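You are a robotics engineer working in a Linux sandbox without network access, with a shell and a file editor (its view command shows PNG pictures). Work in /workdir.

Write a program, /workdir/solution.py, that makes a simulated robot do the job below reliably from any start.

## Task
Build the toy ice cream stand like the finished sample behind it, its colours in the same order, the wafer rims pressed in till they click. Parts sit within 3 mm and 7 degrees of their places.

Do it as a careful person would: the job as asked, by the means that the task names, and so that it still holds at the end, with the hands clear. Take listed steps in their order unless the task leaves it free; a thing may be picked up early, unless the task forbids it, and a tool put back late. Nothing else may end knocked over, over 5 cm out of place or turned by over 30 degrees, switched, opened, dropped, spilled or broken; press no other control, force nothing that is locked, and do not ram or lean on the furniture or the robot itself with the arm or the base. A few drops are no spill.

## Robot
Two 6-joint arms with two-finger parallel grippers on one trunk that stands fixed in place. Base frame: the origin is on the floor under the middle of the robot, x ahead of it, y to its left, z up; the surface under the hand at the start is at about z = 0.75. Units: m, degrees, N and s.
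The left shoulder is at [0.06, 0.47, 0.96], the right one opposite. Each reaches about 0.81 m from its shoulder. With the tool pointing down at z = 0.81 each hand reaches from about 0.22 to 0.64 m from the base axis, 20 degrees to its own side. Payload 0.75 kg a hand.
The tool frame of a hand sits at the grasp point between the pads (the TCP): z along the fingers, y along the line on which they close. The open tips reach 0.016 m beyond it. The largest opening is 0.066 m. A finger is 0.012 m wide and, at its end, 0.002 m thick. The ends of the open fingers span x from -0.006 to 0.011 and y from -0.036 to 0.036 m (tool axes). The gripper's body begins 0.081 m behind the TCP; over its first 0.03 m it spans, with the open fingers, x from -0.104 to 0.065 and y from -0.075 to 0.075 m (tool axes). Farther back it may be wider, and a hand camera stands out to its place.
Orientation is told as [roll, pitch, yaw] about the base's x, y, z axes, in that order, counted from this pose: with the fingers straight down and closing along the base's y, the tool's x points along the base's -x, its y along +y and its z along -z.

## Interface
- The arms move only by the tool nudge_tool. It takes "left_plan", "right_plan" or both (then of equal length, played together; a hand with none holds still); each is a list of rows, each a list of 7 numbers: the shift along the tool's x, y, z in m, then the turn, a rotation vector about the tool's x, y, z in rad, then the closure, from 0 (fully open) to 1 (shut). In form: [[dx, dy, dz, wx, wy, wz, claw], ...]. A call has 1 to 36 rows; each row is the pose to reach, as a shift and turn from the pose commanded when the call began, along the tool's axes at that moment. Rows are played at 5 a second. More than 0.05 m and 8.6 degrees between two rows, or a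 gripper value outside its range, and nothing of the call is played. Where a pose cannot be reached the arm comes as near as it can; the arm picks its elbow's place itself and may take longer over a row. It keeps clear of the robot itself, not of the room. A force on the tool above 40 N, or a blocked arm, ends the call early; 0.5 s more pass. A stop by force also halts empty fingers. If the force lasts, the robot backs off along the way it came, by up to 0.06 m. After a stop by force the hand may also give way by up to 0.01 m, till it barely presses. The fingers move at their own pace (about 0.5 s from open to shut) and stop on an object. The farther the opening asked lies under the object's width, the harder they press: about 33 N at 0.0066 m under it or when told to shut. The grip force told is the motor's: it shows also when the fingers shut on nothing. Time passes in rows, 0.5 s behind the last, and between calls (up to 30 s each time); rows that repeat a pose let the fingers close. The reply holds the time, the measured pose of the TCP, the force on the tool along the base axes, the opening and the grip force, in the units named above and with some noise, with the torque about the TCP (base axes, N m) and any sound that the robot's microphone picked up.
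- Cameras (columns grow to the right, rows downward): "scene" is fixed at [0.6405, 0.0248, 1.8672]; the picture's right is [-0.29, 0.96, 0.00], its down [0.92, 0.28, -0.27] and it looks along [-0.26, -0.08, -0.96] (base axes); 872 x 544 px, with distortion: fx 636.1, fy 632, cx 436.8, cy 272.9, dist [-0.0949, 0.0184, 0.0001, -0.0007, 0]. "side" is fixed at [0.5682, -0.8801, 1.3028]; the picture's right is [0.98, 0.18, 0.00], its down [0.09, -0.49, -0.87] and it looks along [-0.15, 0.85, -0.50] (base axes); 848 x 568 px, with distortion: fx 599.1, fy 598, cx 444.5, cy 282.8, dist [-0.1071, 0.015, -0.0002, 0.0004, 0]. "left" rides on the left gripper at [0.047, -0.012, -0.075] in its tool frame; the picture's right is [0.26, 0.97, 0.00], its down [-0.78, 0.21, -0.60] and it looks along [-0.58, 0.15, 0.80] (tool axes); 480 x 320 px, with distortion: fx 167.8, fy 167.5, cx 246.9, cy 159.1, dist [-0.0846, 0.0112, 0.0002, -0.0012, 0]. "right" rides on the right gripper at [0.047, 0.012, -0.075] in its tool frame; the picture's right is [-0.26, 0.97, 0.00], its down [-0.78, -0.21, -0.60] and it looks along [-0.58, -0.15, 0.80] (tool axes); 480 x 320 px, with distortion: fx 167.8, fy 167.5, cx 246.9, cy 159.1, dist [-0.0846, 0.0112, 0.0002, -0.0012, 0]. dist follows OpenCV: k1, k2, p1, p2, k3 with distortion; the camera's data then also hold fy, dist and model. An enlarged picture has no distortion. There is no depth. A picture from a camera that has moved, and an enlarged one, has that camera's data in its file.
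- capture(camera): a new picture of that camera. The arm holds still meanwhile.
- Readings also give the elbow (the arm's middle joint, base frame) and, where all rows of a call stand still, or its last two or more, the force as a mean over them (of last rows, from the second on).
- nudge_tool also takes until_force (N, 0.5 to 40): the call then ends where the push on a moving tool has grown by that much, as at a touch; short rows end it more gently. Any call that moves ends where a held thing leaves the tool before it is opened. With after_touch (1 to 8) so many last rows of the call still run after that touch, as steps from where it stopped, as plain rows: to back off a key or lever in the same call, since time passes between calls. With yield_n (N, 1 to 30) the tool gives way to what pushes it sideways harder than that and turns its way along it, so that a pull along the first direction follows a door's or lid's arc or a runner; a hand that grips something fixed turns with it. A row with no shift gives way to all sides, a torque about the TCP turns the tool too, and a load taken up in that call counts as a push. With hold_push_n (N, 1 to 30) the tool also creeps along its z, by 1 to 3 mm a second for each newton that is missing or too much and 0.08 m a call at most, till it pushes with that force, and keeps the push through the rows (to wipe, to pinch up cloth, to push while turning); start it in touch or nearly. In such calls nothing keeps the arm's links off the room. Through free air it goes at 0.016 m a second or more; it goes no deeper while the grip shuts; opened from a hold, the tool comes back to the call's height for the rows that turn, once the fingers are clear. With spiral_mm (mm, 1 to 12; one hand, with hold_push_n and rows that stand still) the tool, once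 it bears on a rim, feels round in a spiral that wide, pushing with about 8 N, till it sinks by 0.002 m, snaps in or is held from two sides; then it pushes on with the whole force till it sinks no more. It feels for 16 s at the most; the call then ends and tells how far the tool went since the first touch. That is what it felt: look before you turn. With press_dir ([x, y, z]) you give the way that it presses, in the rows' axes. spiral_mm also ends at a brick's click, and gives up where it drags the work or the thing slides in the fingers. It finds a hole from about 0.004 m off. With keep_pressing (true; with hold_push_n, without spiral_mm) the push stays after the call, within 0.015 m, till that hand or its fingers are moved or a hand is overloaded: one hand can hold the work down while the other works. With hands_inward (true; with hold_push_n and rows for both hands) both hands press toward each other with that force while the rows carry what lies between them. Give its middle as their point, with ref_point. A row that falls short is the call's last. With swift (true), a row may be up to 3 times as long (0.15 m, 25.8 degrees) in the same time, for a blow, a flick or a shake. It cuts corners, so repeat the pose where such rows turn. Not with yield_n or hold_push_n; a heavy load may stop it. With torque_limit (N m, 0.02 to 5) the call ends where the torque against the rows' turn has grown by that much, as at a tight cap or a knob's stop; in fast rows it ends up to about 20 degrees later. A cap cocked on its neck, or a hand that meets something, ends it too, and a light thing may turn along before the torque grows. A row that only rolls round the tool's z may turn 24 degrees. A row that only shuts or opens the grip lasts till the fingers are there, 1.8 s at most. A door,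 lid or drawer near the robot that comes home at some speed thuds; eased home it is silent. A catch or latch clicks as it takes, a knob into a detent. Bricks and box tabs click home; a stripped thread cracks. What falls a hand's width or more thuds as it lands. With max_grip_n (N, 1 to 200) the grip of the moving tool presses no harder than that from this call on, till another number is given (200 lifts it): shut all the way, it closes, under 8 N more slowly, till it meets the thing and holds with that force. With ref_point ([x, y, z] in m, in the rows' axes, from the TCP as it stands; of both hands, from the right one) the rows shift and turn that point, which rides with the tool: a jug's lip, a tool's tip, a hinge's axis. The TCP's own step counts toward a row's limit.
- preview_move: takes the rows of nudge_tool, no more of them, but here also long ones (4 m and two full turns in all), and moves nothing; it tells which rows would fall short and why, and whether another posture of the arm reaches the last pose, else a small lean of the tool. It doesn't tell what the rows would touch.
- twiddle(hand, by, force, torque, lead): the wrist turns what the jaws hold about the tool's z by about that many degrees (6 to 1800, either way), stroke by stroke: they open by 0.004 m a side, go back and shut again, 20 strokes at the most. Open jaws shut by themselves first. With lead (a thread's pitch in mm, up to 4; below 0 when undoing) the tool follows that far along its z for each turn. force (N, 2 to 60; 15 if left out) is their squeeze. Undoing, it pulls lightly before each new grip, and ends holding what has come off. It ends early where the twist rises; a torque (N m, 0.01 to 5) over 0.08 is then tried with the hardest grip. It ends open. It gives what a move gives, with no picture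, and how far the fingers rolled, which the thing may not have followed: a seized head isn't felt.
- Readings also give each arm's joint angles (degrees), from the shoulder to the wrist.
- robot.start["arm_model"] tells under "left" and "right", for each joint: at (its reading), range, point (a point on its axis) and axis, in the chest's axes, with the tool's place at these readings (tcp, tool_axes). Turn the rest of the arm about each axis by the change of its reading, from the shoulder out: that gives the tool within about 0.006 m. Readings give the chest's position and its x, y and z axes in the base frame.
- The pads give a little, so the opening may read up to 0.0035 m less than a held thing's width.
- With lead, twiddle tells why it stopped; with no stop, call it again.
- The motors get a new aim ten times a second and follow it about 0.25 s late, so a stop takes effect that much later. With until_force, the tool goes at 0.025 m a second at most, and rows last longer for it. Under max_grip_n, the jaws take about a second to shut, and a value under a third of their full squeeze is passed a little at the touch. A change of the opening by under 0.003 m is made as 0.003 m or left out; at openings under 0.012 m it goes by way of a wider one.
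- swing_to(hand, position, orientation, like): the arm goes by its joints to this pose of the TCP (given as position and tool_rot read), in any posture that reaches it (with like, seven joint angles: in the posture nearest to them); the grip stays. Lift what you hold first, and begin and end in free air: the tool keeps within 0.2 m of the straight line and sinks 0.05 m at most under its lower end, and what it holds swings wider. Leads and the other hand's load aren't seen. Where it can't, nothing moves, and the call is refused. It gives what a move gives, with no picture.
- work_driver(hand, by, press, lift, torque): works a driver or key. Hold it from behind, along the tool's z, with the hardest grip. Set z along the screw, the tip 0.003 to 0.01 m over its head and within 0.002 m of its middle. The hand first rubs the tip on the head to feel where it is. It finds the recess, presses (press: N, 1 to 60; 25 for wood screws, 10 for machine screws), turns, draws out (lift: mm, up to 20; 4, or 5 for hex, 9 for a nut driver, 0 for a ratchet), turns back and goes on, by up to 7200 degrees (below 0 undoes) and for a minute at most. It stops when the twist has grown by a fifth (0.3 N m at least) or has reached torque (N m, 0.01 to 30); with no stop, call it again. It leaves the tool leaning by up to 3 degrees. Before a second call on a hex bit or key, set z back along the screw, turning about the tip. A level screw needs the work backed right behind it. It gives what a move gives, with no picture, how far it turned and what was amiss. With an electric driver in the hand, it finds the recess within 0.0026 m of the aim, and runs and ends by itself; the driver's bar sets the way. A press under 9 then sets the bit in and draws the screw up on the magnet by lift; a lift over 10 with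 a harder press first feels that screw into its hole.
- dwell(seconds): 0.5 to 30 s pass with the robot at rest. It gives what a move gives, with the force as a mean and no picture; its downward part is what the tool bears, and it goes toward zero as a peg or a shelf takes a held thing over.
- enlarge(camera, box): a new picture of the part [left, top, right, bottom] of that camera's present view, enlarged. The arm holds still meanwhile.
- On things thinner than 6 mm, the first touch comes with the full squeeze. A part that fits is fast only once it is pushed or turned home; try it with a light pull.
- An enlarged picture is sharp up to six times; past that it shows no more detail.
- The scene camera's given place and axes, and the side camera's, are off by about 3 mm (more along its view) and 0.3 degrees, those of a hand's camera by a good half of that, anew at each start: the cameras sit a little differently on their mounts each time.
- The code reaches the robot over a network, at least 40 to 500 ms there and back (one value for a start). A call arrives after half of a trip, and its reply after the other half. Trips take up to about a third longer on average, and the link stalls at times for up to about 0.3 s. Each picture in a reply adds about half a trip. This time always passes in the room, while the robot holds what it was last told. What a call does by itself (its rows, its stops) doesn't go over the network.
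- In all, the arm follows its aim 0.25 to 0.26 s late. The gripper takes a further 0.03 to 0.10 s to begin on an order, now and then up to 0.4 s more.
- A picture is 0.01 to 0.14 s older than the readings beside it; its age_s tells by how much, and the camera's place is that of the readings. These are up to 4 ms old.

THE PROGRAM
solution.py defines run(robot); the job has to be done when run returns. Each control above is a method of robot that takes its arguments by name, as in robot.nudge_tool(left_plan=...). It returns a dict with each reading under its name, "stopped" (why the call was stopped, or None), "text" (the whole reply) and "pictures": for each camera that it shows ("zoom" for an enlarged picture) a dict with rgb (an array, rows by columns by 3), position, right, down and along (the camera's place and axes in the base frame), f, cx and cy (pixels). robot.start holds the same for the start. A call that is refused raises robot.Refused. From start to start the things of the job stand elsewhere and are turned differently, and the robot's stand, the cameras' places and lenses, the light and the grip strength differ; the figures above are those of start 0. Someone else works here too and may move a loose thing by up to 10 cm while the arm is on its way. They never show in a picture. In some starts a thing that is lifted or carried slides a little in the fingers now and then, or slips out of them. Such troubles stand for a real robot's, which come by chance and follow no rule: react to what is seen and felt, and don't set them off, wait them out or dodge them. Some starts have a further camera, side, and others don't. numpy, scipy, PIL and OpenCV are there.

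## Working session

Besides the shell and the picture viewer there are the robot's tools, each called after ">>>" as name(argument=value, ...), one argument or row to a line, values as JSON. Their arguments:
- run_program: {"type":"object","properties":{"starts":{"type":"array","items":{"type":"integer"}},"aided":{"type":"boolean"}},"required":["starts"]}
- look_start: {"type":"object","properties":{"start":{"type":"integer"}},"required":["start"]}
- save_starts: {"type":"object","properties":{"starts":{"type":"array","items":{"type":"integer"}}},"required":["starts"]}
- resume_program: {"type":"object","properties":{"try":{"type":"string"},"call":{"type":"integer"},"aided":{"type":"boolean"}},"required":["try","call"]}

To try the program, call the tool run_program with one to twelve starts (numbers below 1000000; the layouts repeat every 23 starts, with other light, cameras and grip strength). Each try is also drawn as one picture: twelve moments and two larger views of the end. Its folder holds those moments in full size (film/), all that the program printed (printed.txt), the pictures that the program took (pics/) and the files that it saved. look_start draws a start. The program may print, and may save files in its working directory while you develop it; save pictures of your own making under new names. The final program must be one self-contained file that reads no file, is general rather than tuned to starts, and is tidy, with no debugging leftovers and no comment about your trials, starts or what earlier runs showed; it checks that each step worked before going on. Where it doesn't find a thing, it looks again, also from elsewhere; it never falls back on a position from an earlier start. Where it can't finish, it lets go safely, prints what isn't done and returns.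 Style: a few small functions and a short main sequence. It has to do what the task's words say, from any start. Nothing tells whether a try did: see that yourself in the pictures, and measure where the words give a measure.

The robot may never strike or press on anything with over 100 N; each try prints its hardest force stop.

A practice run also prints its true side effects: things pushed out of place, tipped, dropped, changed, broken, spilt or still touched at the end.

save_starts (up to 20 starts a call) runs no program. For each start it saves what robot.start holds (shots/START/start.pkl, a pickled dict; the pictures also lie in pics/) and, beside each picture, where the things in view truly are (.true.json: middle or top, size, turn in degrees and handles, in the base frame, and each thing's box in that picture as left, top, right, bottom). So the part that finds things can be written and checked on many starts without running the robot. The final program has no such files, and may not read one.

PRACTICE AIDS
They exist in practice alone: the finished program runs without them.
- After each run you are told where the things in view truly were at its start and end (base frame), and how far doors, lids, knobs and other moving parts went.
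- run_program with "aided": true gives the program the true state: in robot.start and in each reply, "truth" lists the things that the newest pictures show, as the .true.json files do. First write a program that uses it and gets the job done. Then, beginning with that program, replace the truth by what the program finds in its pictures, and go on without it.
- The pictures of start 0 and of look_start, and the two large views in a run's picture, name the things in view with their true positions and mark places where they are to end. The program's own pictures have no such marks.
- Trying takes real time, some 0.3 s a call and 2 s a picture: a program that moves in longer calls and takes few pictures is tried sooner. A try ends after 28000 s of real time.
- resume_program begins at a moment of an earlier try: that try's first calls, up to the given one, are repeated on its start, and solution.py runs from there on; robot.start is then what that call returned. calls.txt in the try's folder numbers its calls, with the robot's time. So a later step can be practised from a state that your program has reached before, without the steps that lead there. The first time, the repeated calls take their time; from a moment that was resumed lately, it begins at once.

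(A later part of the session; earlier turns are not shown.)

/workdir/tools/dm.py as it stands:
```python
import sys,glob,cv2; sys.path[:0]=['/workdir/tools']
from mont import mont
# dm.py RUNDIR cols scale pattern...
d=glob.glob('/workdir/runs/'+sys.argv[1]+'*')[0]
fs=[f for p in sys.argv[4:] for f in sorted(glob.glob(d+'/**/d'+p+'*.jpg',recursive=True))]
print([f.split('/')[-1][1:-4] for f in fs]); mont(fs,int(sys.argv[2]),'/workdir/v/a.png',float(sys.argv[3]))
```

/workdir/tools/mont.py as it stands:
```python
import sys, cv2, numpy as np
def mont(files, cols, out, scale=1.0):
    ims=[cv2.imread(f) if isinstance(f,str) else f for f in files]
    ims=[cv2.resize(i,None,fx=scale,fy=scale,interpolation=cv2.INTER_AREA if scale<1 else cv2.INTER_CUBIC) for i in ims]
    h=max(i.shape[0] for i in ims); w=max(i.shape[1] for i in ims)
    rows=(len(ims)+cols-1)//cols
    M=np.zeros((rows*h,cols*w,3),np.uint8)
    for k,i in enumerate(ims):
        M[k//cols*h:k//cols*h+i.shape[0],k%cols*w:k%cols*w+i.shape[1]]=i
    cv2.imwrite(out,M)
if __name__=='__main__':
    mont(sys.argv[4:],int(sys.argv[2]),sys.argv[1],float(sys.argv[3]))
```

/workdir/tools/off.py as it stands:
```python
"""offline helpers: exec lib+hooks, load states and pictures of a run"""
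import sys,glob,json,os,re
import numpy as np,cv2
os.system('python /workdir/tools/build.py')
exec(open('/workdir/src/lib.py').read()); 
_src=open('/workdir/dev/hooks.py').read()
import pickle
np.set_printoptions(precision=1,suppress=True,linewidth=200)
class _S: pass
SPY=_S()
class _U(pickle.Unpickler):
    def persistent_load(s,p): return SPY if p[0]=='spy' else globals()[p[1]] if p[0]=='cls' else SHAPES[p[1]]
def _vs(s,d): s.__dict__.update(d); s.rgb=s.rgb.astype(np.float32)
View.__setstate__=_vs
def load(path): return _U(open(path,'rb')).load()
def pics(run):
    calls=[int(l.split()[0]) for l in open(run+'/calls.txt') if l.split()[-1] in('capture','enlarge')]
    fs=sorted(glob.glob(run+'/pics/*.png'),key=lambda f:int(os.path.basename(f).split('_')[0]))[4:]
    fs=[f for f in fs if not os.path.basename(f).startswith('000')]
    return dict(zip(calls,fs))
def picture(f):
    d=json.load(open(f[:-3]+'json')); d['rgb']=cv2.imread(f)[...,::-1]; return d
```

>>> run_program(
  starts=[73,74,75,77,78],
  aided=true,
)

```text
start 73: the program ran to its end; ended at 1296 s after 669 calls; force stops 0; side effects: none; picture: runs/054_start73/film.png
truly, at the start (base frame, m): stand base middle [0.547, 0.036, 0.758], turned -84.0 degrees; cone deck middle [0.398, 0.088, 0.755], turned -80.0 degrees; stand pillar middle [0.712, -0.131, 0.79], turned 88.0 degrees; stand pillar middle [0.425, -0.268, 0.79], turned -69.0 degrees; wafer cone middle [0.248, 0.331, 0.762], turned 57.0 degrees; ice cream scoop middle [0.346, -0.088, 0.776], turned -90.0 degrees; wafer cone middle [0.635, 0.358, 0.762], turned -169.0 degrees; ice cream scoop middle [0.422, -0.362, 0.776], turned 92.0 degrees; wafer cone middle [0.485, 0.05, 0.763], turned 154.0 degrees; ice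 cream scoop middle [0.36, -0.166, 0.776], turned -44.0 degrees; wafer rim middle [0.402, 0.376, 0.758], turned -114.0 degrees; wafer rim middle [0.311, 0.352, 0.758], turned -56.0 degrees; wafer rim middle [0.405, 0.267, 0.758], turned -70.0 degrees; peg board middle [0.537, -0.25, 0.759], turned -90.0 degrees; wooden cone stand middle [0.537, 0.35, 0.783], turned -90.0 degrees; approved sample middle [0.752, 0.05, 0.846], turned -90.0 degrees
truly, at the end (base frame, m): stand base middle [0.547, 0.033, 0.758], turned -85.0 degrees; cone deck middle [0.547, 0.032, 0.823], turned -85.0 degrees; stand pillar middle [0.557, -0.075, 0.794], turned 155.0 degrees; stand pillar middle [0.537, 0.14, 0.794], turned 155.0 degrees; wafer cone middle [0.547, 0.032, 0.811], turned -85.0 degrees; ice cream scoop middle [0.541, 0.099, 0.867], turned -48.0 degrees; wafer cone middle [0.554, -0.035, 0.811], turned -25.0 degrees; ice cream scoop middle [0.547, 0.032, 0.867], turned -137.0 degrees; wafer cone middle [0.541, 0.1, 0.811], turned 155.0 degrees; ice cream scoop middle [0.554, -0.035, 0.867], turned -115.0 degrees; wafer rim middle [0.541, 0.1, 0.846], turned 156.0 degrees; wafer rim middle [0.547, 0.032, 0.846], turned -144.0 degrees; wafer rim middle [0.554, -0.035, 0.846], turned -145.0 degrees; crocodile tail middle [0.324, -0.6, 0.77], turned -94.0 degrees; crocodile back middle [0.427, -0.59, 0.768], turned -88.0 degrees; wheel axle middle [0.307, -0.79, 0.772], turned -86.0 degrees
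Trying again: the left hand is held up
Trying again: the left hand is held up
The stand is built.
END calls 669 clock 1292.9 cpu 167

start 74: the program ran to its end; ended at 1315 s after 788 calls; force stops 0; side effects: none; picture: runs/054_start74/film.png
truly, at the start (base frame, m): stand base middle [0.528, 0.044, 0.758], turned -90.0 degrees; cone deck middle [0.354, 0.036, 0.755], turned 65.0 degrees; stand pillar middle [0.659, -0.02, 0.79], turned -114.0 degrees; stand pillar middle [0.451, -0.388, 0.79], turned -87.0 degrees; wafer cone middle [0.375, 0.276, 0.762], turned 152.0 degrees; ice cream scoop middle [0.377, -0.247, 0.774], turned -61.0 degrees; wafer cone middle [0.541, 0.199, 0.79], turned 20.0 degrees; ice cream scoop middle [0.325, -0.326, 0.776], turned -161.0 degrees; wafer cone middle [0.423, 0.128, 0.772], turned -81.0 degrees; ice cream scoop middle [0.635, -0.297, 0.776], turned 154.0 degrees; wafer rim middle [0.283, 0.355, 0.758], turned 146.0 degrees; wafer rim middle [0.395, 0.37, 0.758], turned -79.0 degrees; wafer rim middle [0.44, 0.246, 0.758], turned -83.0 degrees; peg board middle [0.528, -0.255, 0.759], turned -94.0 degrees
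truly, at the end (base frame, m): stand base middle [0.527, 0.044, 0.758], turned -89.0 degrees; cone deck middle [0.528, 0.045, 0.823], turned 91.0 degrees; stand pillar middle [0.529, -0.063, 0.794], turned -149.0 degrees; stand pillar middle [0.526, 0.153, 0.794], turned -29.0 degrees; wafer cone middle [0.529, -0.023, 0.811], turned 31.0 degrees; ice cream scoop middle [0.527, 0.114, 0.867], turned -124.0 degrees; wafer cone middle [0.527, 0.113, 0.811], turned -89.0 degrees; ice cream scoop middle [0.528, 0.046, 0.867], turned -13.0 degrees; wafer cone middle [0.528, 0.045, 0.811], turned -29.0 degrees; ice cream scoop middle [0.529, -0.022, 0.867], turned 103.0 degrees; wafer rim middle [0.528, 0.045, 0.846], turned -29.0 degrees; wafer rim middle [0.529, -0.023, 0.846], turned -152.0 degrees; wafer rim middle [0.527, 0.113, 0.846], turned -88.0 degrees; crocodile tail middle [0.324, -0.6, 0.77], turned -94.0 degrees; crocodile back middle [0.427, -0.59, 0.768], turned -88.0 degrees; wheel axle middle [0.307, -0.79, 0.772], turned -86.0 degrees
The stand is built.
END calls 788 clock 1313.4 cpu 159

start 75: the program ran to its end; ended at 1232 s after 545 calls; force stops 0; side effects: none; picture: runs/054_start75/film.png
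truly, at the start (base frame, m): stand base middle [0.507, 0.05, 0.758], turned -90.0 degrees; cone deck middle [0.304, 0.064, 0.755], turned -79.0 degrees; stand pillar middle [0.356, -0.11, 0.79], turned 100.0 degrees; stand pillar middle [0.289, -0.109, 0.79], turned 167.0 degrees; wafer cone middle [0.423, 0.188, 0.762], turned -65.0 degrees; ice cream scoop middle [0.448, -0.339, 0.776], turned 96.0 degrees; wafer cone middle [0.629, 0.134, 0.762], turned 75.0 degrees; ice cream scoop middle [0.671, -0.165, 0.776], turned 54.0 degrees; wafer cone middle [0.432, 0.07, 0.762], turned -171.0 degrees; ice cream scoop middle [0.425, -0.153, 0.776], turned 109.0 degrees; wafer rim middle [0.329, 0.389, 0.758], turned -104.0 degrees; wafer rim middle [0.332, 0.286, 0.758], turned -88.0 degrees; wafer rim middle [0.427, 0.265, 0.758], turned -70.0 degrees; peg board middle [0.537, -0.25, 0.759], turned -90.0 degrees
truly, at the end (base frame, m): stand base middle [0.506, 0.049, 0.758], turned -90.0 degrees; cone deck middle [0.305, 0.062, 0.755], turned -82.0 degrees; stand pillar middle [0.506, -0.059, 0.794], turned -30.0 degrees; stand pillar middle [0.507, 0.157, 0.794], turned 150.0 degrees; wafer cone middle [0.423, 0.188, 0.762], turned -65.0 degrees; ice cream scoop middle [0.448, -0.339, 0.776], turned 96.0 degrees; wafer cone middle [0.416, 0.45, 0.762], turned 160.0 degrees; ice cream scoop middle [0.671, -0.165, 0.776], turned 54.0 degrees; wafer cone middle [0.432, 0.07, 0.762], turned -171.0 degrees; ice cream scoop middle [0.425, -0.153, 0.776], turned 109.0 degrees; wafer rim middle [0.329, 0.389, 0.758], turned -104.0 degrees; wafer rim middle [0.332, 0.286, 0.758], turned -88.0 degrees; wafer rim middle [0.427, 0.265, 0.758], turned -70.0 degrees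; crocodile tail middle [0.324, -0.6, 0.77], turned -94.0 degrees; crocodile back middle [0.427, -0.59, 0.768], turned -88.0 degrees; wheel axle middle [0.307, -0.79, 0.772], turned -86.0 degrees
Trying again: the deck is not where it was
Trying again: the fingers did not get the deck
Trying again: the deck is not where it was
Trying again: the deck is not where it was
Trying again: the deck is not where it was
Trying again: the deck is not where it was
Trying again: the deck is not where it was
Not done: deck 2, cone 1, cone 2, cone 3, rim 1, rim 2, rim 3, scoop 1, scoop 2, scoop 3, click of rim 1, click of rim 2, click of rim 3
END calls 545 clock 1231.7 cpu 310

start 77: the program ran to its end; ended at 1038 s after 614 calls; force stops 0; side effects: none; picture: runs/054_start77/film.png
truly, at the start (base frame, m): stand base middle [0.572, 0.17, 0.758], turned 86.0 degrees; cone deck middle [0.417, 0.135, 0.755], turned -80.0 degrees; stand pillar middle [0.261, 0.166, 0.79], turned 4.0 degrees; stand pillar middle [0.318, -0.127, 0.79], turned 15.0 degrees; wafer cone middle [0.609, 0.594, 0.762], turned 94.0 degrees; ice cream scoop middle [0.44, -0.067, 0.776], turned -162.0 degrees; wafer cone middle [0.402, 0.303, 0.762], turned 47.0 degrees; ice cream scoop middle [0.642, -0.106, 0.776], turned 4.0 degrees; wafer cone middle [0.333, 0.22, 0.762], turned -177.0 degrees; ice cream scoop middle [0.634, -0.262, 0.776], turned 38.0 degrees; wafer rim middle [0.314, 0.466, 0.758], turned -99.0 degrees; wafer rim middle [0.41, 0.48, 0.758], turned -68.0 degrees; wafer rim middle [0.341, 0.371, 0.758], turned -45.0 degrees; peg board middle [0.537, -0.15, 0.759], turned -90.0 degrees; wooden cone stand middle [0.537, 0.45, 0.783], turned -90.0 degrees
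truly, at the end (base frame, m): stand base middle [0.57, 0.173, 0.758], turned 85.0 degrees; cone deck middle [0.57, 0.173, 0.823], turned 85.0 degrees; stand pillar middle [0.579, 0.28, 0.794], turned 85.0 degrees; stand pillar middle [0.562, 0.065, 0.794], turned 25.0 degrees; wafer cone middle [0.575, 0.241, 0.811], turned 85.0 degrees; ice cream scoop middle [0.564, 0.104, 0.867], turned -125.0 degrees; wafer cone middle [0.564, 0.105, 0.811], turned 85.0 degrees; ice cream scoop middle [0.57, 0.173, 0.867], turned -141.0 degrees; wafer cone middle [0.57, 0.173, 0.811], turned 25.0 degrees; ice cream scoop middle [0.575, 0.241, 0.867], turned -93.0 degrees; wafer rim middle [0.57, 0.173, 0.846], turned 26.0 degrees; wafer rim middle [0.575, 0.241, 0.846], turned -155.0 degrees; wafer rim middle [0.564, 0.105, 0.846], turned 26.0 degrees; wheel axle middle [0.307, -0.69, 0.772], turned -86.0 degrees; crocodile tail middle [0.324, -0.5, 0.77], turned -94.0 degrees; wheel axle middle [0.307, -0.785, 0.772], turned -95.0 degrees
The stand is built.
END calls 614 clock 1036.7 cpu 170

start 78: the program ran to its end; ended at 853 s after 522 calls; force stops 0; side effects: none; picture: runs/054_start78/film.png
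truly, at the start (base frame, m): stand base middle [0.517, -0.07, 0.758], turned -90.0 degrees; cone deck middle [0.364, -0.043, 0.755], turned 70.0 degrees; stand pillar middle [0.62, -0.206, 0.79], turned -125.0 degrees; stand pillar middle [0.465, -0.299, 0.79], turned 45.0 degrees; wafer cone middle [0.404, 0.251, 0.762], turned -150.0 degrees; ice cream scoop middle [0.694, -0.569, 0.774], turned 12.0 degrees; wafer cone middle [0.297, 0.199, 0.767], turned 10.0 degrees; ice cream scoop middle [0.602, -0.27, 0.773], turned 64.0 degrees; wafer cone middle [0.49, 0.093, 0.762], turned -106.0 degrees; ice cream scoop middle [0.369, -0.329, 0.776], turned -64.0 degrees; wafer rim middle [0.404, 0.36, 0.758], turned -176.0 degrees; wafer rim middle [0.332, 0.248, 0.758], turned -71.0 degrees; wafer rim middle [0.353, 0.164, 0.758], turned -55.0 degrees; wooden cone stand middle [0.537, 0.25, 0.783], turned -90.0 degrees; approved sample middle [0.752, -0.05, 0.846], turned -90.0 degrees
truly, at the end (base frame, m): stand base middle [0.516, -0.072, 0.758], turned -90.0 degrees; cone deck middle [0.516, -0.071, 0.823], turned 90.0 degrees; stand pillar middle [0.516, 0.036, 0.794], turned -150.0 degrees; stand pillar middle [0.516, -0.18, 0.794], turned 30.0 degrees; wafer cone middle [0.516, -0.139, 0.811], turned -90.0 degrees; ice cream scoop middle [0.517, -0.003, 0.867], turned -15.0 degrees; wafer cone middle [0.516, -0.071, 0.811], turned -30.0 degrees; ice cream scoop middle [0.516, -0.071, 0.867], turned 114.0 degrees; wafer cone middle [0.516, -0.003, 0.811], turned 90.0 degrees; ice cream scoop middle [0.516, -0.14, 0.866], turned 23.0 degrees; wafer rim middle [0.516, -0.071, 0.846], turned -151.0 degrees; wafer rim middle [0.516, -0.003, 0.846], turned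 150.0 degrees; wafer rim middle [0.516, -0.139, 0.846], turned -31.0 degrees; crocodile tail middle [0.324, -0.7, 0.77], turned -94.0 degrees; crocodile back middle [0.427, -0.69, 0.768], turned -88.0 degrees; end cap middle [0.458, 0.685, 0.76], turned -90.0 degrees
The stand is built.
END calls 522 clock 851.5 cpu 151
```

```bash
cd /workdir; cat tools/lg.sh; grep -v "^      #" runs/054_start75/log.txt | cut -c1-200 | sed -n '20,110p'
```

```text
#!/bin/bash
# lg.sh RUNGLOB : brief log
for r in /workdir/runs/$1*; do echo "== $r"; grep -E "PICK|DROP|Trying|BAD|stopped in|survey new: \[\(|missing \[\(|Error|propped.*->|SHOVE|^A " $r/log.txt | sed -E 's/ cpu=[0-9]+//; s/ q \[.*//; s/ t=[0-9]+//; s/ +/ /g; s/ w [0-9.]+//' | cut -c1-${2:-140}; grep TRUE $r/log.txt | tail -1; done
#94 t=188 cpu=59 PICK pillar red [ 291.1 -111.2  790.1] tilt 0 left usual [  0  48   0   0   9 -20] w 23.8 tool 20 q [-69.7  53.5  56.2   3.1  50.9   8.7]
   #99 refit pillar [0.3 0.3 0.1][-0.  -0.   0.5] share 0.93   ERR[-0.1  0.7  0.1] 0.0 0.5
   #101 refit pillar [0.1 0.  0.1][-0.  -0.  -0.6] share 0.89   ERR[0.  0.7 0.1] 0.0 -0.1
   #104 shut (7,) 23.4
   #105 shut (200,) 22.8
   #107 in_hand gap 22.8/23.8 [-2.9  1.4 -1.1][-0.4 -2.7 -0.2] share 1.00  ERR[-0.2  0.5  0.9] 0.7 0.2
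#107 PUT base [507.7 156.8 753.8]
   #110 in_hand gap 22.8/23.8 [-0.3  0.1  0.5][ 0.   0.8 -0.3] share 0.98  ERR[ 0.7 -0.8 -0.8] -1.5 0.7
   #110 refit base [ 0.6 -0.6 -0. ][-0.   0.  -0.1] share 0.67   ERR[ 0.3 -0.7 -0.3] 0.0 -0.1
   #110 lower q [-31.2  40.4  73.  -13.1  59.5  71.3] tool 18
   #120 in_hand gap 22.8/23.8 [ 0.7 -0.4  0.2][ 1.1  3.2 -0.1] share 0.86  ERR[-0.4  0.6 -0.5] 2.3 0.1
   #120 refit base [-0.3  0.2  0. ][-0.   0.  -0.2] share 0.57   ERR[ 0.  -0.6 -0.3] 0.0 -0.3
   sits_at True [-0.9  0.3 -0.1][3.1 1.2 0.4]
   #126 refit pillar [ 1.2 -1.8  0.6][-3.2 -1.5  0.1] share 0.95   ERR[-0.3 -0.   0.2] 0.4 0.2
   #126 refit base [-0.  -0.2  0. ][-0.   0.  -0.1] share 0.81   ERR[-0.  -0.8 -0.3] 0.0 -0.3
   sits_at True [-0.3 -1.2  0.5][ -0.4  -0.1 120.6]
      above pillar True 0.98
   #128 survey new: [] missing []
      TRUE base [0.507, 0.05, 0.758] -90.0 pi(-108,0,44;0,0)
#128 t=239 cpu=63 PICK pillar red [ 358.7 -112.4  790.1] tilt 0 right usual [ 0 48  0  0  9 10] w 23.8 tool 10 q [47.3 36.8 86.3  8.8 59.7 61. ]
   #132 refit pillar [ 0.1  0.  -0. ][-0.  -0.   0.4] share 1.00   ERR[ 0.3 -0.   0.1] 0.0 0.1
   #134 refit pillar [0.1 0.  0. ][-0. -0.  0.] share 0.99   ERR[ 0.3 -0.   0.1] 0.1 0.2
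      settle [ 2.4 -0.6  2.8][-0.   0.1 -0.5] [ 1.3 -0.4  1.3][-0.   0.1  0.1] [0.8 0.1 0. ][ 0.1 -0.   0.2]
   #138 shut (7,) 23.5
   #139 shut (200,) 23.0
   #141 in_hand gap 23.0/23.8 [ 0.1  0.  -0.3][ 0.2 -0.   0.1] share 1.00  ERR[-0.1  0.7  0.5] -0.0 0.6
#141 PUT base [508.6 -59.8 753.8]
   #145 in_hand gap 23.0/23.8 [-0.2 -0.   0.3][-0.   0.1  0. ] share 1.00  ERR[-0.4 -0.7  0.1] -0.4 1.0
   #145 refit base [-0.6 -0.1 -0. ][-0.  -0.   0.3] share 0.94   ERR[-0.7 -0.8 -0.2] 0.0 -0.1
   #145 lower q [  44.4   51.6   49.8   -4.4   66.8 -166.1] tool 11
   #154 in_hand gap 23.0/23.8 [ 0.3  0.1 -0.2][-0.1  0.3 -0.1] share 1.00  ERR[-0.2  0.   0.2] 0.3 0.7
   #154 refit base [-0.4 -0.3 -0. ][-0.  -0.  -0.6] share 0.90   ERR[-0.1 -0.  -0.2] 0.0 -0.7
   sits_at True [ 1.1 -0.   0.4][ 0.2 -0.2  1.4]
   #161 refit pillar [-0.7 -0.1 -1. ][-0.3  0.2 -0.3] share 1.00   ERR[-0.9  0.1 -0.7] 0.1 0.4
   #161 refit base [-0.3 -0.2 -0.1][-0.  -0.   0.2] share 0.96   ERR[-0.4 -0.2 -0.3] 0.0 -0.5
   sits_at True [ 0.5  0.2 -0.5][-0.1  0.   0.9]
      above pillar True 0.91
   #163 survey new: [] missing []
      TRUE base [0.506, 0.049, 0.758] -90.0 pi(108,0,44;0,0) pi(-108,1,44;0,0)
#163 t=294 cpu=84 PICK deck teal [313.6  64.2 781.1] tilt 54 left usual [ 92.    5.    0.    0.    0.5 -20. ] w 55.8 tool 58 q [-44.6  66.   49.4 -51.5  84.   45.9]
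      settle [ 1.  -2.6  2.8][-0.6 -0.4 -0.1] [ 2.1 -1.6  2.6][-0.7 -0.3  0. ] [-1.   0.9 -2.5][0.1 0.6 0.1]
   #170 refit deck [ 0.  0. -0.][ 0. -0.  0.] share 0.46 FAR BAD ERR[ 8.3  2.6 26.3] 54.0 1.0 !!
Trying again: the deck is not where it was
      above deck False 0.00
      propped deck 17 edges 0.41 ERR[ 8.3  2.5 26.4] 54.0 1.0 !! cpu 1.8
   #213 survey new: [('deck', [314.0, 64.0, 781.0], 54)] missing []
      TRUE base [0.506, 0.049, 0.758] -90.0 pi(108,0,44;0,0) pi(-108,1,44;0,0)
#213 t=413 cpu=109 PICK deck teal [313.6  64.2 781.2] tilt 54 left usual [ 92.    5.    0.    0.    0.5 -20. ] w 55.8 tool 58 q [-44.6  66.   49.4 -51.5  84.   46. ]
   #218 refit deck [ 0.  0. -0.][ 0. -0.  0.] share 0.34  BAD ERR[ 8.3  2.5 26.4] 54.0 1.0 !!
Trying again: the deck is not where it was
      above deck False 0.00
      propped deck 17 edges 0.41 ERR[ 8.3  2.5 26.2] 54.0 0.9 !! cpu 1.8
   #261 survey new: [('deck', [314.0, 64.0, 781.0], 54)] missing []
      TRUE base [0.506, 0.049, 0.758] -90.0 pi(108,0,44;0,0) pi(-108,1,44;0,0)
#261 t=533 cpu=133 PICK deck teal [313.6  64.2 781. ] tilt 54 left IMPROV [103.4   5.    7.7   0.    0.1 -21.8] w 58.0 tool 55 q [-45.5  65.1  49.8 -50.8  80.4  37.6]
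   #266 refit deck [-2.5  0.2 -6.4][-1.1  0.9  0.3] share 0.40   ERR[ 5.8  2.8 19.8] 55.1 1.3 !!
      propped deck 2 edges 0.57 ERR[ 5.8  2.8 19.8] 55.1 1.3 !! cpu 0.4
      settle [20.8 16.7 20.9][ 1.3 -0.5 -0.4] [ 0.6 -2.   3.1][ 0.  -0.   0.1] [-0.2 -1.1  0.8][-0.2  0.1 -0.1]
   #269 refit deck [-0.5 -0.2 -1.3][ 0.2 -0.  -0.1] share 0.43   ERR[ 5.4  2.6 18.5] 55.0 1.2 !!
      propped deck 3 edges 0.51 ERR[ 5.4  2.6 18.5] 55.0 1.2 !! cpu 0.4
      settle [4.2 2.9 3.4][-0.1  0.2  0.5] [2.2 0.2 1.2][-0.2 -0.3  0. ] [1.6 0.6 0.8][-0.1 -0.3  0. ] [1.5 0.4 0.4][-0.1 -0.2  0.1] [1.4 0.4 0.2][-0.  -0.1  0.1]
   #275 shut (7,) 0.0
   #276 shut (200,) 0.0
Trying again: the fingers did not get the deck
      above deck False 0.00
      propped deck 17 edges 0.41 ERR[ 8.3  2.5 27. ] 54.0 1.4 !! -> 0.50 ERR[ 7.6  4.  26. ] 55.8 0.1 !! cpu 1.4
      propped scoop 17 edges 0.69 ERR[0.3 0.5 0. ] 0.0 - cpu 1.5
   #329 survey new: [('deck', [314.0, 64.0, 781.0], 56), ('scoop', [452.0, -340.0, 776.0], 0), ('scoop', [675.0, -166.0, 776.0], 0), ('scoop', [428.0, -154.0, 776.0], 0), ('cone', [433.0, 69.0, 762.0]
      TRUE base [0.506, 0.049, 0.758] -90.0 pi(108,0,44;0,0) pi(-108,1,44;0,0)
#329 t=669 cpu=178 PICK deck teal [313.9  63.6 780.8] tilt 56 left IMPROV [-104.    5.    8.    0.   -0.  -26.] w 57.8 tool 56 q [-28.6  42.6 100.9 -46.5  75.5  68.1]
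   #334 refit deck [0. 0. 0.][-0.  0. -0.] share 0.33  BAD ERR[ 7.4  3.7 26. ] 55.8 0.2 !!
Trying again: the deck is not where it was
      above deck False 0.00
      propped deck 17 edges 0.40 ERR[ 8.1  2.3 27. ] 54.0 1.4 !! -> 0.50 ERR[ 7.5  3.4 26.1] 55.7 0.2 !! cpu 1.7
   #376 survey new: [('deck', [314.0, 63.0, 781.0], 56)] missing []
      TRUE base [0.506, 0.049, 0.758] -90.0 pi(108,0,44;0,0) pi(-108,1,44;0,0)
#376 t=807 cpu=195 PICK deck teal [314.   63.2 780.9] tilt 56 left IMPROV [-100.     5.     7.7    0.    -0.2  -27.7] w 58.0 tool 57 q [-28.6  42.4 101.7 -48.4  74.4  69.3]
   #380 refit deck [-0.4 -0.1 -1.4][-3.6 -0.6  1.4] share 0.36   ERR[ 7.1  3.6 24.7] 55.8 1.6 !!
      propped deck 2 edges 0.48 ERR[ 7.1  3.6 24.7] 55.8 1.6 !! cpu 0.6
   #382 refit deck [-0.  0.  0.][0. 0. 0.] share 0.32  BAD ERR[ 7.1  3.6 24.7] 55.8 1.6 !!
Trying again: the deck is not where it was
      above deck False 0.00
      propped deck 17 edges 0.40 ERR[ 8.2  2.4 27.3] 54.0 1.5 !! -> 0.50 ERR[ 7.7  3.1 26.4] 55.9 0.2 !! cpu 1.6
      propped scoop 17 edges 0.65 ERR[ 0.3  0.2 -0. ] 0.0 - cpu 1.3
   #433 survey new: [('deck', [314.0, 63.0, 781.0], 56), ('scoop', [452.0, -340.0, 776.0], 0), ('scoop', [675.0, -165.0, 776.0], 0), ('scoop', [428.0, -154.0, 776.0], 0), ('cone', [433.0, 69.0, 761.0]
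      TRUE base [0.506, 0.049, 0.758] -90.0 pi(108,0,44;0,0) pi(-108,1,44;0,0)
#433 t=916 cpu=244 PICK deck teal [314.1  63.  781.2] tilt 56 left IMPROV [-104.     5.     8.     0.    -0.   -24.1] w 57.8 tool 56 q [-29.2  43.1  99.2 -45.   76.8  66.5]
   #437 refit deck [-0.7 -0.1 -2.4][-2.1 -0.6  0.8] share 0.36   ERR[ 6.9  3.2 24. ] 55.6 1.0 !!
      propped deck 2 edges 0.46 ERR[ 6.9  3.2 24. ] 55.6 1.0 !! cpu 0.6
   #439 refit deck [-0.  0.  0.][-0. -0. -0.] share 0.44 FAR BAD ERR[ 6.9  3.2 24. ] 55.6 1.0 !!
Trying again: the deck is not where it was
```

```bash
cd /workdir && grep -B12 -A3 "HELD" runs/054_start73/log.txt | cut -c1-330
```

```text
   #222 refit deck [-0.3  0.7 -0.2][-0.1  0.5 -0. ] share 1.00   ERR[ 0.1 -0.1  0. ] 0.1 0.2
   #222 refit base [0. 0. 0.][-0. -0. -0.] share 0.21  BAD ERR[-0.1 -0.4 -0.1] 0.0 0.1
   sits_at True [-0.2  0.8  0.2][  -0.1   -0.2 -179.9]
      above deck True 0.88
   #224 survey new: [] missing []
      TRUE base [0.546, 0.033, 0.758] -85.0 de(1,-0,73;0,0) pi(108,1,44;-1,0) pi(-107,-1,44;0,0)
#224 t=449 cpu=89 PICK cone brown [253.6 329.4 761.8] tilt 72 left usual [  0  69  30   0  10 -90] w 54.0 tool 18 q [ -40.4   13.4  140.7   12.1   42.6 -165.4]
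   #229 refit cone [-0.8  0.6 -1.4][-0.   0.3  0.1] share 0.96   ERR[-0.   1.2 -1.4] -0.1 -
   #231 refit cone [ 0.1 -0.1  0.4][ 0.2  0.2 -0. ] share 1.00   ERR[ 0.2  1.  -0.8] -0.4 -
      #232 {} None left hand out of reach, approached as far as the arm can: row 3 (row 3: the arm would meet the robot's body; short by 0.005 m and 0.0 degrees)
      #233 {} None left hand out of reach, approached as far as the arm can: row 1 (row 1: the arm would meet the robot's body; short by 0.01 m and 0.0 degrees)
      #234 {} None left hand out of reach, approached as far as the arm can: row 1 (row 1: the arm would meet the robot's body; short by 0.009 m and 0.0 degrees)
      HELD [ 0.6 -5.1 10.3][ 0.1 -0.1 -0.2] [ 0.5 -4.9 10.2][ 0.1 -0.1 -0.2] [ 0.4 -4.8 10.1][ 0.1 -0.  -0.2] q [ -41.1   12.   139.7   11.2   45.6 -164.9] want [ -40.2   13.7  140.5   11.8   43.  -165.1] F [-0.7 -0.2  2.3]
Trying again: the left hand is held up
   #238 survey new: [] missing []
      TRUE base [0.546, 0.033, 0.758] -85.0 de(1,-0,73;0,0) pi(108,1,44;-1,0) pi(-107,-1,44;0,0)
#238 t=481 cpu=96 PICK cone brown [253.  329.8 761. ] tilt 72 left usual [  0  69  30   0  10 -90] w 54.0 tool 18 q [ -40.2   13.7  140.5   11.8   43.  -165.1]
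   #242 refit cone [-0.1  0.2 -0.4][-0.2 -0.2  0. ] share 0.95   ERR[-0.   1.2 -1.4] -0.1 -
   #244 refit cone [ 0.1 -0.2  0.4][ 0.4  0.2 -0. ] share 0.98   ERR[ 0.2  1.  -0.7] -0.6 -
      #245 {} None left hand out of reach, approached as far as the arm can: row 5 (row 5: the arm would meet the robot's body; short by 0.003 m and 0.0 degrees)
      #246 {} None left hand out of reach, approached as far as the arm can: row 1 (row 1: the arm would meet the robot's body; short by 0.005 m and 0.0 degrees)
      #247 {} None left hand out of reach, approached as far as the arm can: row 1 (row 1: the arm would meet the robot's body; short by 0.005 m and 1.0 degrees)
      HELD [ 1.2 -2.3  5.7][-0.5 -0.5 -0.1] [ 1.1 -2.1  5.6][-0.4 -0.4 -0.1] [ 1.  -1.9  5.6][-0.4 -0.4 -0.1] q [ -40.4   12.5  140.3   11.6   44.  -164.9] want [ -40.3   13.8  140.4   11.9   43.2 -165.2] F [ 0.7 -0.9  1.7]
Trying again: the left hand is held up
   #251 survey new: [] missing []
      TRUE base [0.546, 0.033, 0.758] -85.0 de(1,-0,73;0,0) pi(108,1,44;-1,0) pi(-107,-1,44;0,0)
```

```bash
cd /workdir && grep -l "meet the robot" runs/*/log.txt; grep -h -A3 "meet the robot" runs/*/log.txt | grep -v "^--" | cut -c1-260 | head -30; head -20 runs/054_start75/log.txt | cut -c1-220; ls runs/054_start75 | head -30
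```

```text
runs/032_start7/log.txt
runs/035_start4/log.txt
runs/054_start73/log.txt
      #214 {} None left hand out of reach, approached as far as the arm can: row 5 (row 5: the arm would meet the robot's body; short by 0.005 m and 0.0 degrees)
      #215 {} None left hand out of reach, approached as far as the arm can: row 1 (row 1: the arm would meet the robot's body; short by 0.005 m and 0.0 degrees)
      #216 {} None left hand out of reach, approached as far as the arm can: row 1 (row 1: the arm would meet the robot's body; short by 0.005 m and 0.0 degrees)
      #217 {} None left hand out of reach, approached as far as the arm can: row 1 (row 1: the arm would meet the robot's body; short by 0.004 m and 0.0 degrees)
      #218 {} None left hand out of reach, approached as far as the arm can: row 1 (row 1: the arm would meet the robot's body; short by 0.004 m and 0.0 degrees)
      #219 {} None left hand out of reach, approached as far as the arm can: row 1 (row 1: the arm would meet the robot's body; short by 0.004 m and 0.0 degrees)
   #220 shut 35.5
A force 10 gap 35.5 [-1.1  0.5 -0.8][0.2 0.4 0. ] 8.7
A  dwell gap 35.5 [-1.1  0.5 -0.8][0.1 0.4 0.1] 8.6
      #259 {} None left hand out of reach, approached as far as the arm can: row 1 (row 1: the arm would meet the robot's body; short by 0.006 m and 0.0 degrees)
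A  lift gap 39.1 [-2.4  0.7 -0.6][ 0.2  0.3 -0. ]
A  dwell gap 38.9 [-2.6  0.7 -0.5][ 0.2  0.3 -0. ]
   #265 refit cone [ 5.8 -1.5 -0.3][-1.1 -0.9  0.9] share 0.90   
      #237 {} None left hand out of reach, approached as far as the arm can: row 5 (row 5: the arm would meet the robot's body; short by 0.004 m and 0.0 degrees)
   #240 shut 50.8
   #242 in_hand gap 50.6/54.0 [-0.4  1.7  1.1][0.4 3.1 0.1] share 0.98  ERR[-1.2  0.9  0.3] 3.2 -
#242 PUT None [433.3 124.1 750.8]
      #232 {} None left hand out of reach, approached as far as the arm can: row 3 (row 3: the arm would meet the robot's body; short by 0.005 m and 0.0 degrees)
      #233 {} None left hand out of reach, approached as far as the arm can: row 1 (row 1: the arm would meet the robot's body; short by 0.01 m and 0.0 degrees)
      #234 {} None left hand out of reach, approached as far as the arm can: row 1 (row 1: the arm would meet the robot's body; short by 0.009 m and 0.0 degrees)
      HELD [ 0.6 -5.1 10.3][ 0.1 -0.1 -0.2] [ 0.5 -4.9 10.2][ 0.1 -0.1 -0.2] [ 0.4 -4.8 10.1][ 0.1 -0.  -0.2] q [ -41.1   12.   139.7   11.2   45.6 -164.9] want [ -40.2   13.7  140.5   11.8   43.  -165.1] F [-0.7 -0.2  2.3]
Trying again: the left hand is held up
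   #238 survey new: [] missing []
      #245 {} None left hand out of reach, approached as far as the arm can: row 5 (row 5: the arm would meet the robot's body; short by 0.003 m and 0.0 degrees)
      #246 {} None left hand out of reach, approached as far as the arm can: row 1 (row 1: the arm would meet the robot's body; short by 0.005 m and 0.0 degrees)
      #247 {} None left hand out of reach, approached as far as the arm can: row 1 (row 1: the arm would meet the robot's body; short by 0.005 m and 1.0 degrees)
      HELD [ 1.2 -2.3  5.7][-0.5 -0.5 -0.1] [ 1.1 -2.1  5.6][-0.4 -0.4 -0.1] [ 1.  -1.9  5.6][-0.4 -0.4 -0.1] q [ -40.4   12.5  140.3   11.6   44.  -164.9] want [ -40.3   13.8  140.4   11.9   43.2 -165.2] F [ 0.7 -0.9  1.7]
Trying again: the left hand is held up
   #251 survey new: [] missing []
      propped deck 17 edges 0.41  cpu 1.4
begin errors: deckERR[ 8.3  2.5 26.1] 54.0 1.0 !!
   #66 survey new: [] missing []
      TRUE base [0.507, 0.05, 0.758] -90.0
#66 t=105 cpu=56 PICK cone brown [629.9 134.1 761.3] tilt 72 left usual [   0   69   30    0   10 -110] w 54.0 tool 38 q [-35.2  63.3  47.9  27.7  34.5 -30.1]
   #70 refit cone [ 0.1 -0.1  0.1][-0.1  0.1 -0. ] share 0.93   ERR[-0.2  0.2 -0.7] -0.3 -
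      settle [-18.1   4.5  26. ][ 0.3 -0.   0.1] [ 1.9  2.5 -0.4][-0.4 -0.1  0.4] [ 2.6 -0.6  2.6][-0.2 -0.4  0.1] [1.1 0.1 0. ][-0.1 -0.2 -0.1]
   #74 refit cone [ 0.  -0.   0.2][-0.3  0.1 -0.1] share 0.92   ERR[-0.2  0.2 -0.5] -0.3 -
   #77 shut (7,) 52.6
   #78 shut (15,) 51.7
   #80 in_hand gap 51.7/54.0 [-0.7  1.9  1.1][-0.5  1.6 -1.2] share 0.85  ERR[0.3 0.3 0.1] 1.7 -
#80 PUT None [398.7 419.2 750.8]
   #83 in_hand gap 51.7/54.0 [ 0.  -0.  -0.2][ 0.7 -0.6 -0.2] share 0.97  ERR[-0.8  0.7 -0.7] 2.0 -
   #83 lower q [ -21.2   17.6  123.    59.4   53.8 -125.1] tool 40
      #84 at [-0.2 -0.1 20.8][-0.3 -0.3 -0.2] F [-3.   0.1  2.2]
      #85 at [ 2.1 -1.  -1.2][-0.2 -0.2 -0.1] F [-1.5  1.6  3.9]
   #86 in_hand gap 51.7/54.0 [-0.1 -0.1  0.1][0.  0.6 0.3] share 0.84  ERR[-0.4  0.7 -1.7] 0.4 -
   sits_at True [ 2.5 -0.8 -1.3][-0.7  0.2 -0.4]
   #93 refit cone [ 2.8 -0.4 -1.3][1.1 0.3 0.6] share 0.99   ERR[ 0.1  0.2 -2.4] -0.5 -
   #94 survey new: [] missing []
calls.txt
case0070_cone.pkl
case0074_cone.pkl
case0080_cone.pkl
case0083_cone.pkl
case0086_cone.pkl
case0093_cone.pkl
case0099_pillar.pkl
case0101_pillar.pkl
case0107_pillar.pkl
case0110_base.pkl
case0110_pillar.pkl
case0120_base.pkl
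case0120_pillar.pkl
case0126_base.pkl
case0126_pillar.pkl
case0132_pillar.pkl
case0134_pillar.pkl
case0141_pillar.pkl
case0145_base.pkl
case0145_pillar.pkl
case0154_base.pkl
case0154_pillar.pkl
case0161_base.pkl
case0161_pillar.pkl
case0170_deck.pkl
case0218_deck.pkl
case0266_deck.pkl
case0269_deck.pkl
case0334_deck.pkl
```

```bash
cd /workdir && ls runs/054_start75/*.jpg | head -40 | tr '\n' ' '; python tools/dm.py 054_start75 2 0.9 0066 0170 0213 0266
```

```text
runs/054_start75/d0066_survey.jpg runs/054_start75/d0070_refit_cone.jpg runs/054_start75/d0074_refit_cone.jpg runs/054_start75/d0080_hand_cone.jpg runs/054_start75/d0083_hand_cone.jpg runs/054_start75/d0086_hand_cone.jpg runs/054_start75/d0093_refit_cone.jpg runs/054_start75/d0094_survey.jpg runs/054_start75/d0099_refit_pillar.jpg runs/054_start75/d0101_refit_pillar.jpg runs/054_start75/d0107_hand_pillar.jpg runs/054_start75/d0110_hand_pillar.jpg runs/054_start75/d0110_refit_base.jpg runs/054_start75/d0120_hand_pillar.jpg runs/054_start75/d0120_refit_base.jpg runs/054_start75/d0126_refit_base.jpg runs/054_start75/d0126_refit_pillar.jpg runs/054_start75/d0128_survey.jpg runs/054_start75/d0132_refit_pillar.jpg runs/054_start75/d0134_refit_pillar.jpg runs/054_start75/d0141_hand_pillar.jpg runs/054_start75/d0145_hand_pillar.jpg runs/054_start75/d0145_refit_base.jpg runs/054_start75/d0154_hand_pillar.jpg runs/054_start75/d0154_refit_base.jpg runs/054_start75/d0161_refit_base.jpg runs/054_start75/d0161_refit_pillar.jpg runs/054_start75/d0163_survey.jpg runs/054_start75/d0170_refit_deck.jpg runs/054_start75/d0213_survey.jpg runs/054_start75/d0218_refit_deck.jpg runs/054_start75/d0261_survey.jpg runs/054_start75/d0266_refit_deck.jpg runs/054_start75/d0269_refit_deck.jpg runs/054_start75/d0329_survey.jpg runs/054_start75/d0334_refit_deck.jpg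 runs/054_start75/d0376_survey.jpg runs/054_start75/d0380_refit_deck.jpg runs/054_start75/d0382_refit_deck.jpg runs/054_start75/d0433_survey.jpg ['0066_survey', '0170_refit_deck', '0213_survey', '0266_refit_deck']
```

View /workdir/v/a.png

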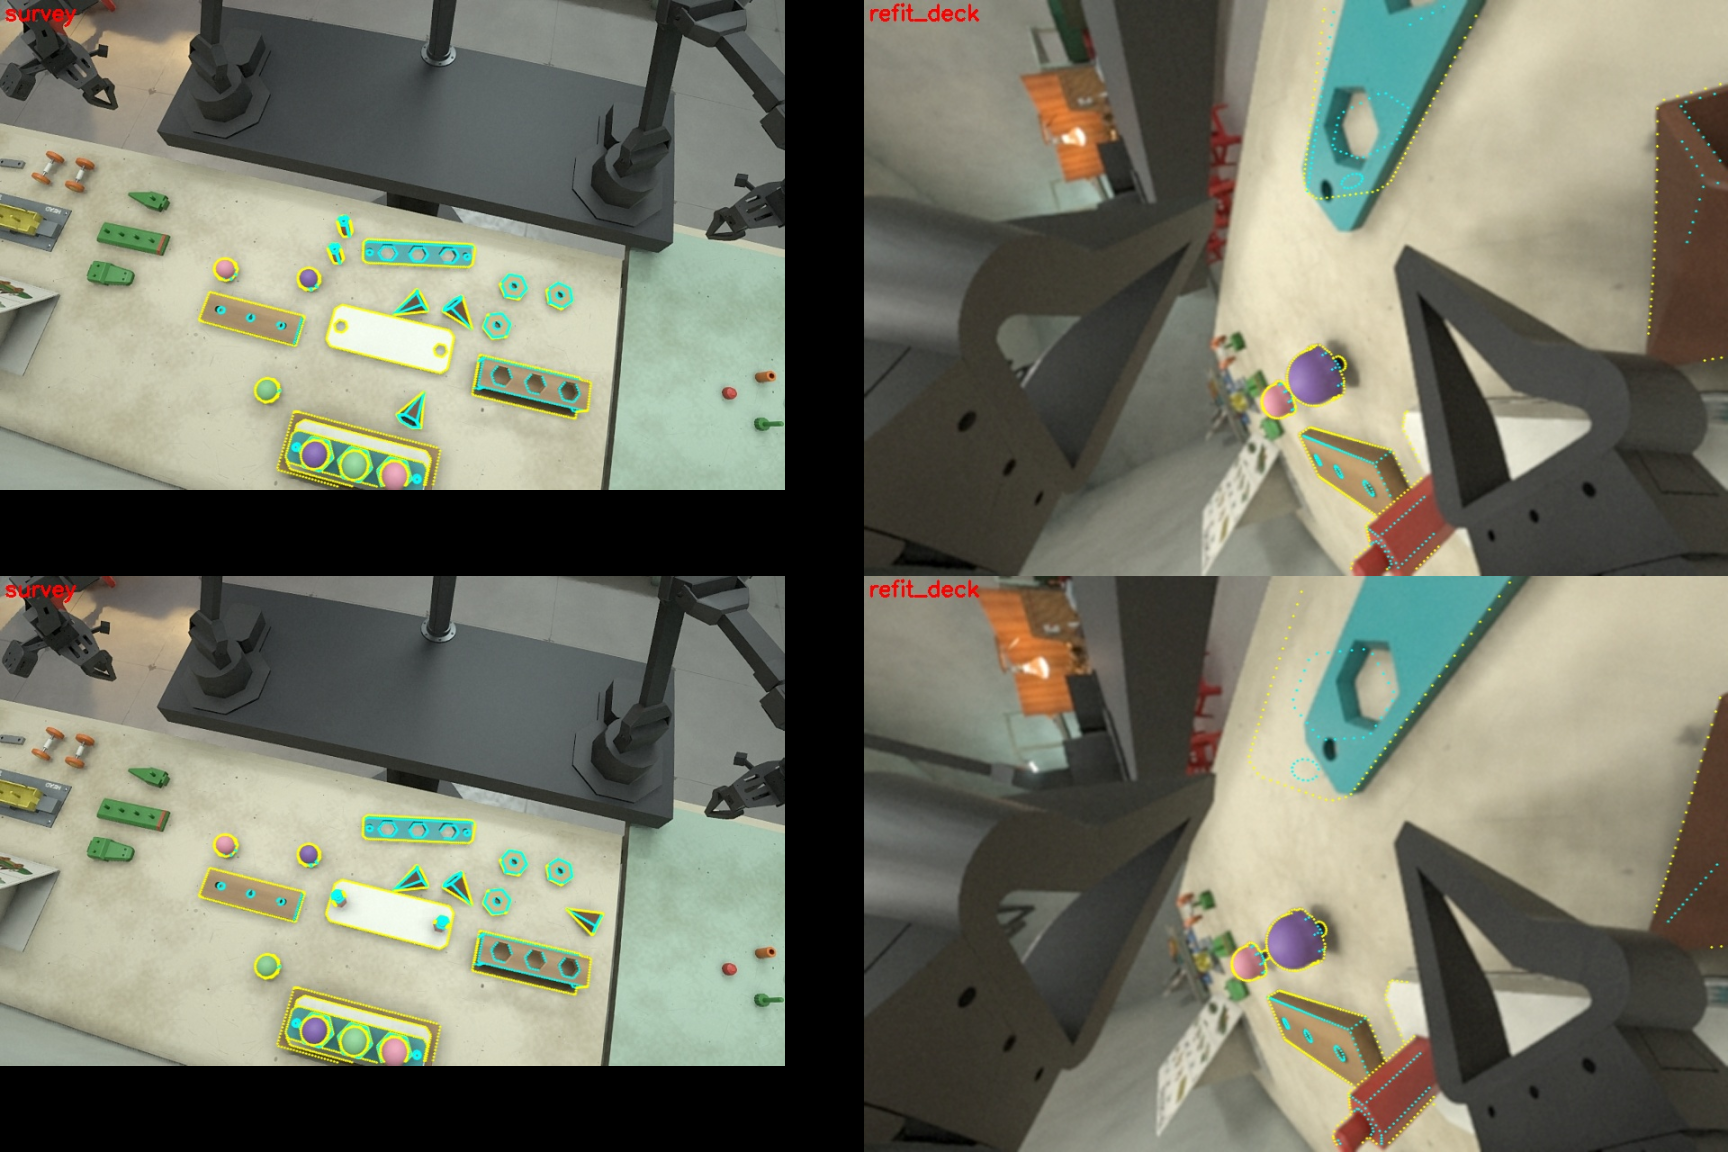

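```bash
cd /workdir && export OMP_NUM_THREADS=1 OPENBLAS_NUM_THREADS=1 && cat tools/t_begin.py | head -40; ls runs/054_start75/*.pkl | grep -v case | tr '\n' ' '; ls runs/054_start75/pics | head -20; head -30 runs/054_start75/calls.txt
```

```text
exec(open('/workdir/tools/off.py').read())
import time
K={'stand base':'base','cone deck':'deck','stand pillar':'pillar','wafer cone':'cone','wafer rim':'rim','ice cream scoop':'scoop','wooden cone stand':'rack','peg board':'board'}
class Fake:
        s.d=pickle.load(open(path,'rb')); s.start=s.d['start']; s.start['pictures'].setdefault('scene',s.d['scene']); s.h={h:[x for x in s.d['hand'] if x[0]==h] for h in SIDES}; s.i={h:0 for h in SIDES}
    def capture(s,camera):
        if camera=='scene': return {'pictures':{'scene':s.d['scene']}}
        x=s.h[camera][s.i[camera]%8]; s.i[camera]+=1; [a for a in s.world.arms if a.name==camera][0].q=x[1]
        return {'pictures':{camera:x[3]}}
    def enlarge(s,camera,box):
        p=s.d['scene']; v=View(p); W,H=v.size
        c=cv2.undistortPoints(((np.reshape(box,(2,1,2))-v.centre)/v.focal).astype(float),np.eye(3),v.dist)[:,0]
        f=min(W/abs(c[1,0]-c[0,0]),H/abs(c[1,1]-c[0,1])); m=c.mean(0); cx,cy=W/2-m[0]*f,H/2-m[1]*f
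        X,Y=np.meshgrid((np.arange(W)-cx)/f,(np.arange(H)-cy)/f); P=apply(v.T,np.stack([X,Y,np.ones_like(X)],-1))
        out=cv2.remap(p['rgb'],v.project(P).astype(np.float32),None,cv2.INTER_CUBIC)
        for t in s.d['tiles']:
            u=np.stack([X*t['f']+t['cx'],Y*t['f']+t['cy']],-1).astype(np.float32); ok=((u>1)&(u<np.array(t['rgb'].shape[1::-1])-2)).all(-1)
            if ok.any(): out[ok]=cv2.remap(t['rgb'],u,None,cv2.INTER_CUBIC)[ok]
        return {'pictures':{'zoom':dict(rgb=out,position=p['position'],right=p['right'],down=p['down'],along=p['along'],f=f,cx=cx,cy=cy)}}
def _f(s,path): s.q=path[-1]
Arm.follow=_f; Arm.grip=lambda s,g:None
def one(path):
    t0=time.time(); r=Fake(path); w=r.world=World(r); w.begin(); truth=r.d['truth']
    mine=w.loose+[w.base]*bool(w.base); pairs=[]
    for t in mine:
        c=[x for x in truth if K.get(x['name'])==t.kind]
        if c: pairs.append((t,min(c,key=lambda x:norm(t.middle-x['centre']))))
    good=[(t,x) for t,x in pairs if t.kind!='cone' and norm(t.middle-x['centre'])<.012]
    k=np.polyfit([x['centre'][0]+1j*x['centre'][1] for t,x in good],[t.middle[0]+1j*t.middle[1] for t,x in good],1); out=[]; es=[]
    for t,x in pairs:
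        z=np.polyval(k,x['centre'][0]+1j*x['centre'][1]); e=(t.middle-[z.real,z.imag,x['centre'][2]])*1000; dt=tilt_of(t.T)/DEG-x.get('tilt',0); es.append(norm(e))
        if norm(e)>2 or abs(dt)>4: out.append(f'{t.kind}{e}t{x.get("tilt",0)}{dt:+.0f}')
    w.camera.robot=None; w.view.memory={}
    for a in w.arms: a.robot=None
    pickle.dump(([(t.kind,t.T,t.colour) for t in w.sample],(w.base.kind,w.base.T),[(t.kind,t.T,t.colour) for t in w.loose],[a.errors for a in w.arms],w.flavours,w.clutter),open('/workdir/v/begin%d.pkl'%(int(re.findall(r'start(\d+)',path)[0])%23),'wb'))
    return path.split('/')[-2]+' %.0fs scale %.2f%% med %.1f '%(time.time()-t0,(abs(k[0])-1)*100,np.median(es))+' '.join(f[:2] for f in w.flavours.values())+f' missing {w.missing()} '+' '.join(out)
if __name__=='__main__':
    from multiprocessing import Pool
    cv2.setNumThreads(1)
runs/054_start75/pick0066.pkl runs/054_start75/pick0094.pkl runs/054_start75/pick0128.pkl runs/054_start75/pick0163.pkl runs/054_start75/pick0213.pkl runs/054_start75/pick0261.pkl runs/054_start75/pick0329.pkl runs/054_start75/pick0376.pkl runs/054_start75/pick0433.pkl runs/054_start75/pick0481.pkl runs/054_start75/pick0537.pkl runs/054_start75/put0080.pkl runs/054_start75/put0107.pkl runs/054_start75/put0141.pkl runs/054_start75/survey0065.pkl runs/054_start75/survey0093.pkl runs/054_start75/survey0126.pkl runs/054_start75/survey0161.pkl runs/054_start75/survey0173.pkl runs/054_start75/survey0221.pkl runs/054_start75/survey0280.pkl runs/054_start75/survey0336.pkl runs/054_start75/survey0384.pkl runs/054_start75/survey0441.pkl runs/054_start75/survey0488.pkl 000_left.json
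000_left.png
000_right.json
000_right.png
000_scene.json
000_scene.png
000_side.json
000_side.png
004_scene.json
004_scene.png
005_zoom.json
005_zoom.png
006_zoom.json
006_zoom.png
007_zoom.json
007_zoom.png
008_zoom.json
008_zoom.png
009_zoom.json
009_zoom.png
1 4.3 s nudge_tool
2 8.7 s nudge_tool
3 8.9 s capture
4 9.9 s enlarge
5 10.5 s enlarge
6 11.1 s enlarge
7 11.6 s enlarge
8 12.5 s enlarge
9 13.2 s enlarge
10 13.8 s enlarge
11 16.8 s enlarge
12 18.7 s enlarge
13 20.4 s enlarge
14 20.9 s enlarge
15 21.4 s enlarge
16 22.4 s enlarge
17 23.4 s enlarge
18 24.4 s enlarge
19 24.9 s enlarge
20 25.5 s enlarge
21 26.2 s enlarge
22 26.4 s enlarge
23 26.6 s enlarge
24 26.9 s enlarge
25 28.0 s nudge_tool
26 30.7 s nudge_tool
27 30.8 s capture
28 37.4 s nudge_tool
29 37.5 s capture
30 42.1 s nudge_tool
```

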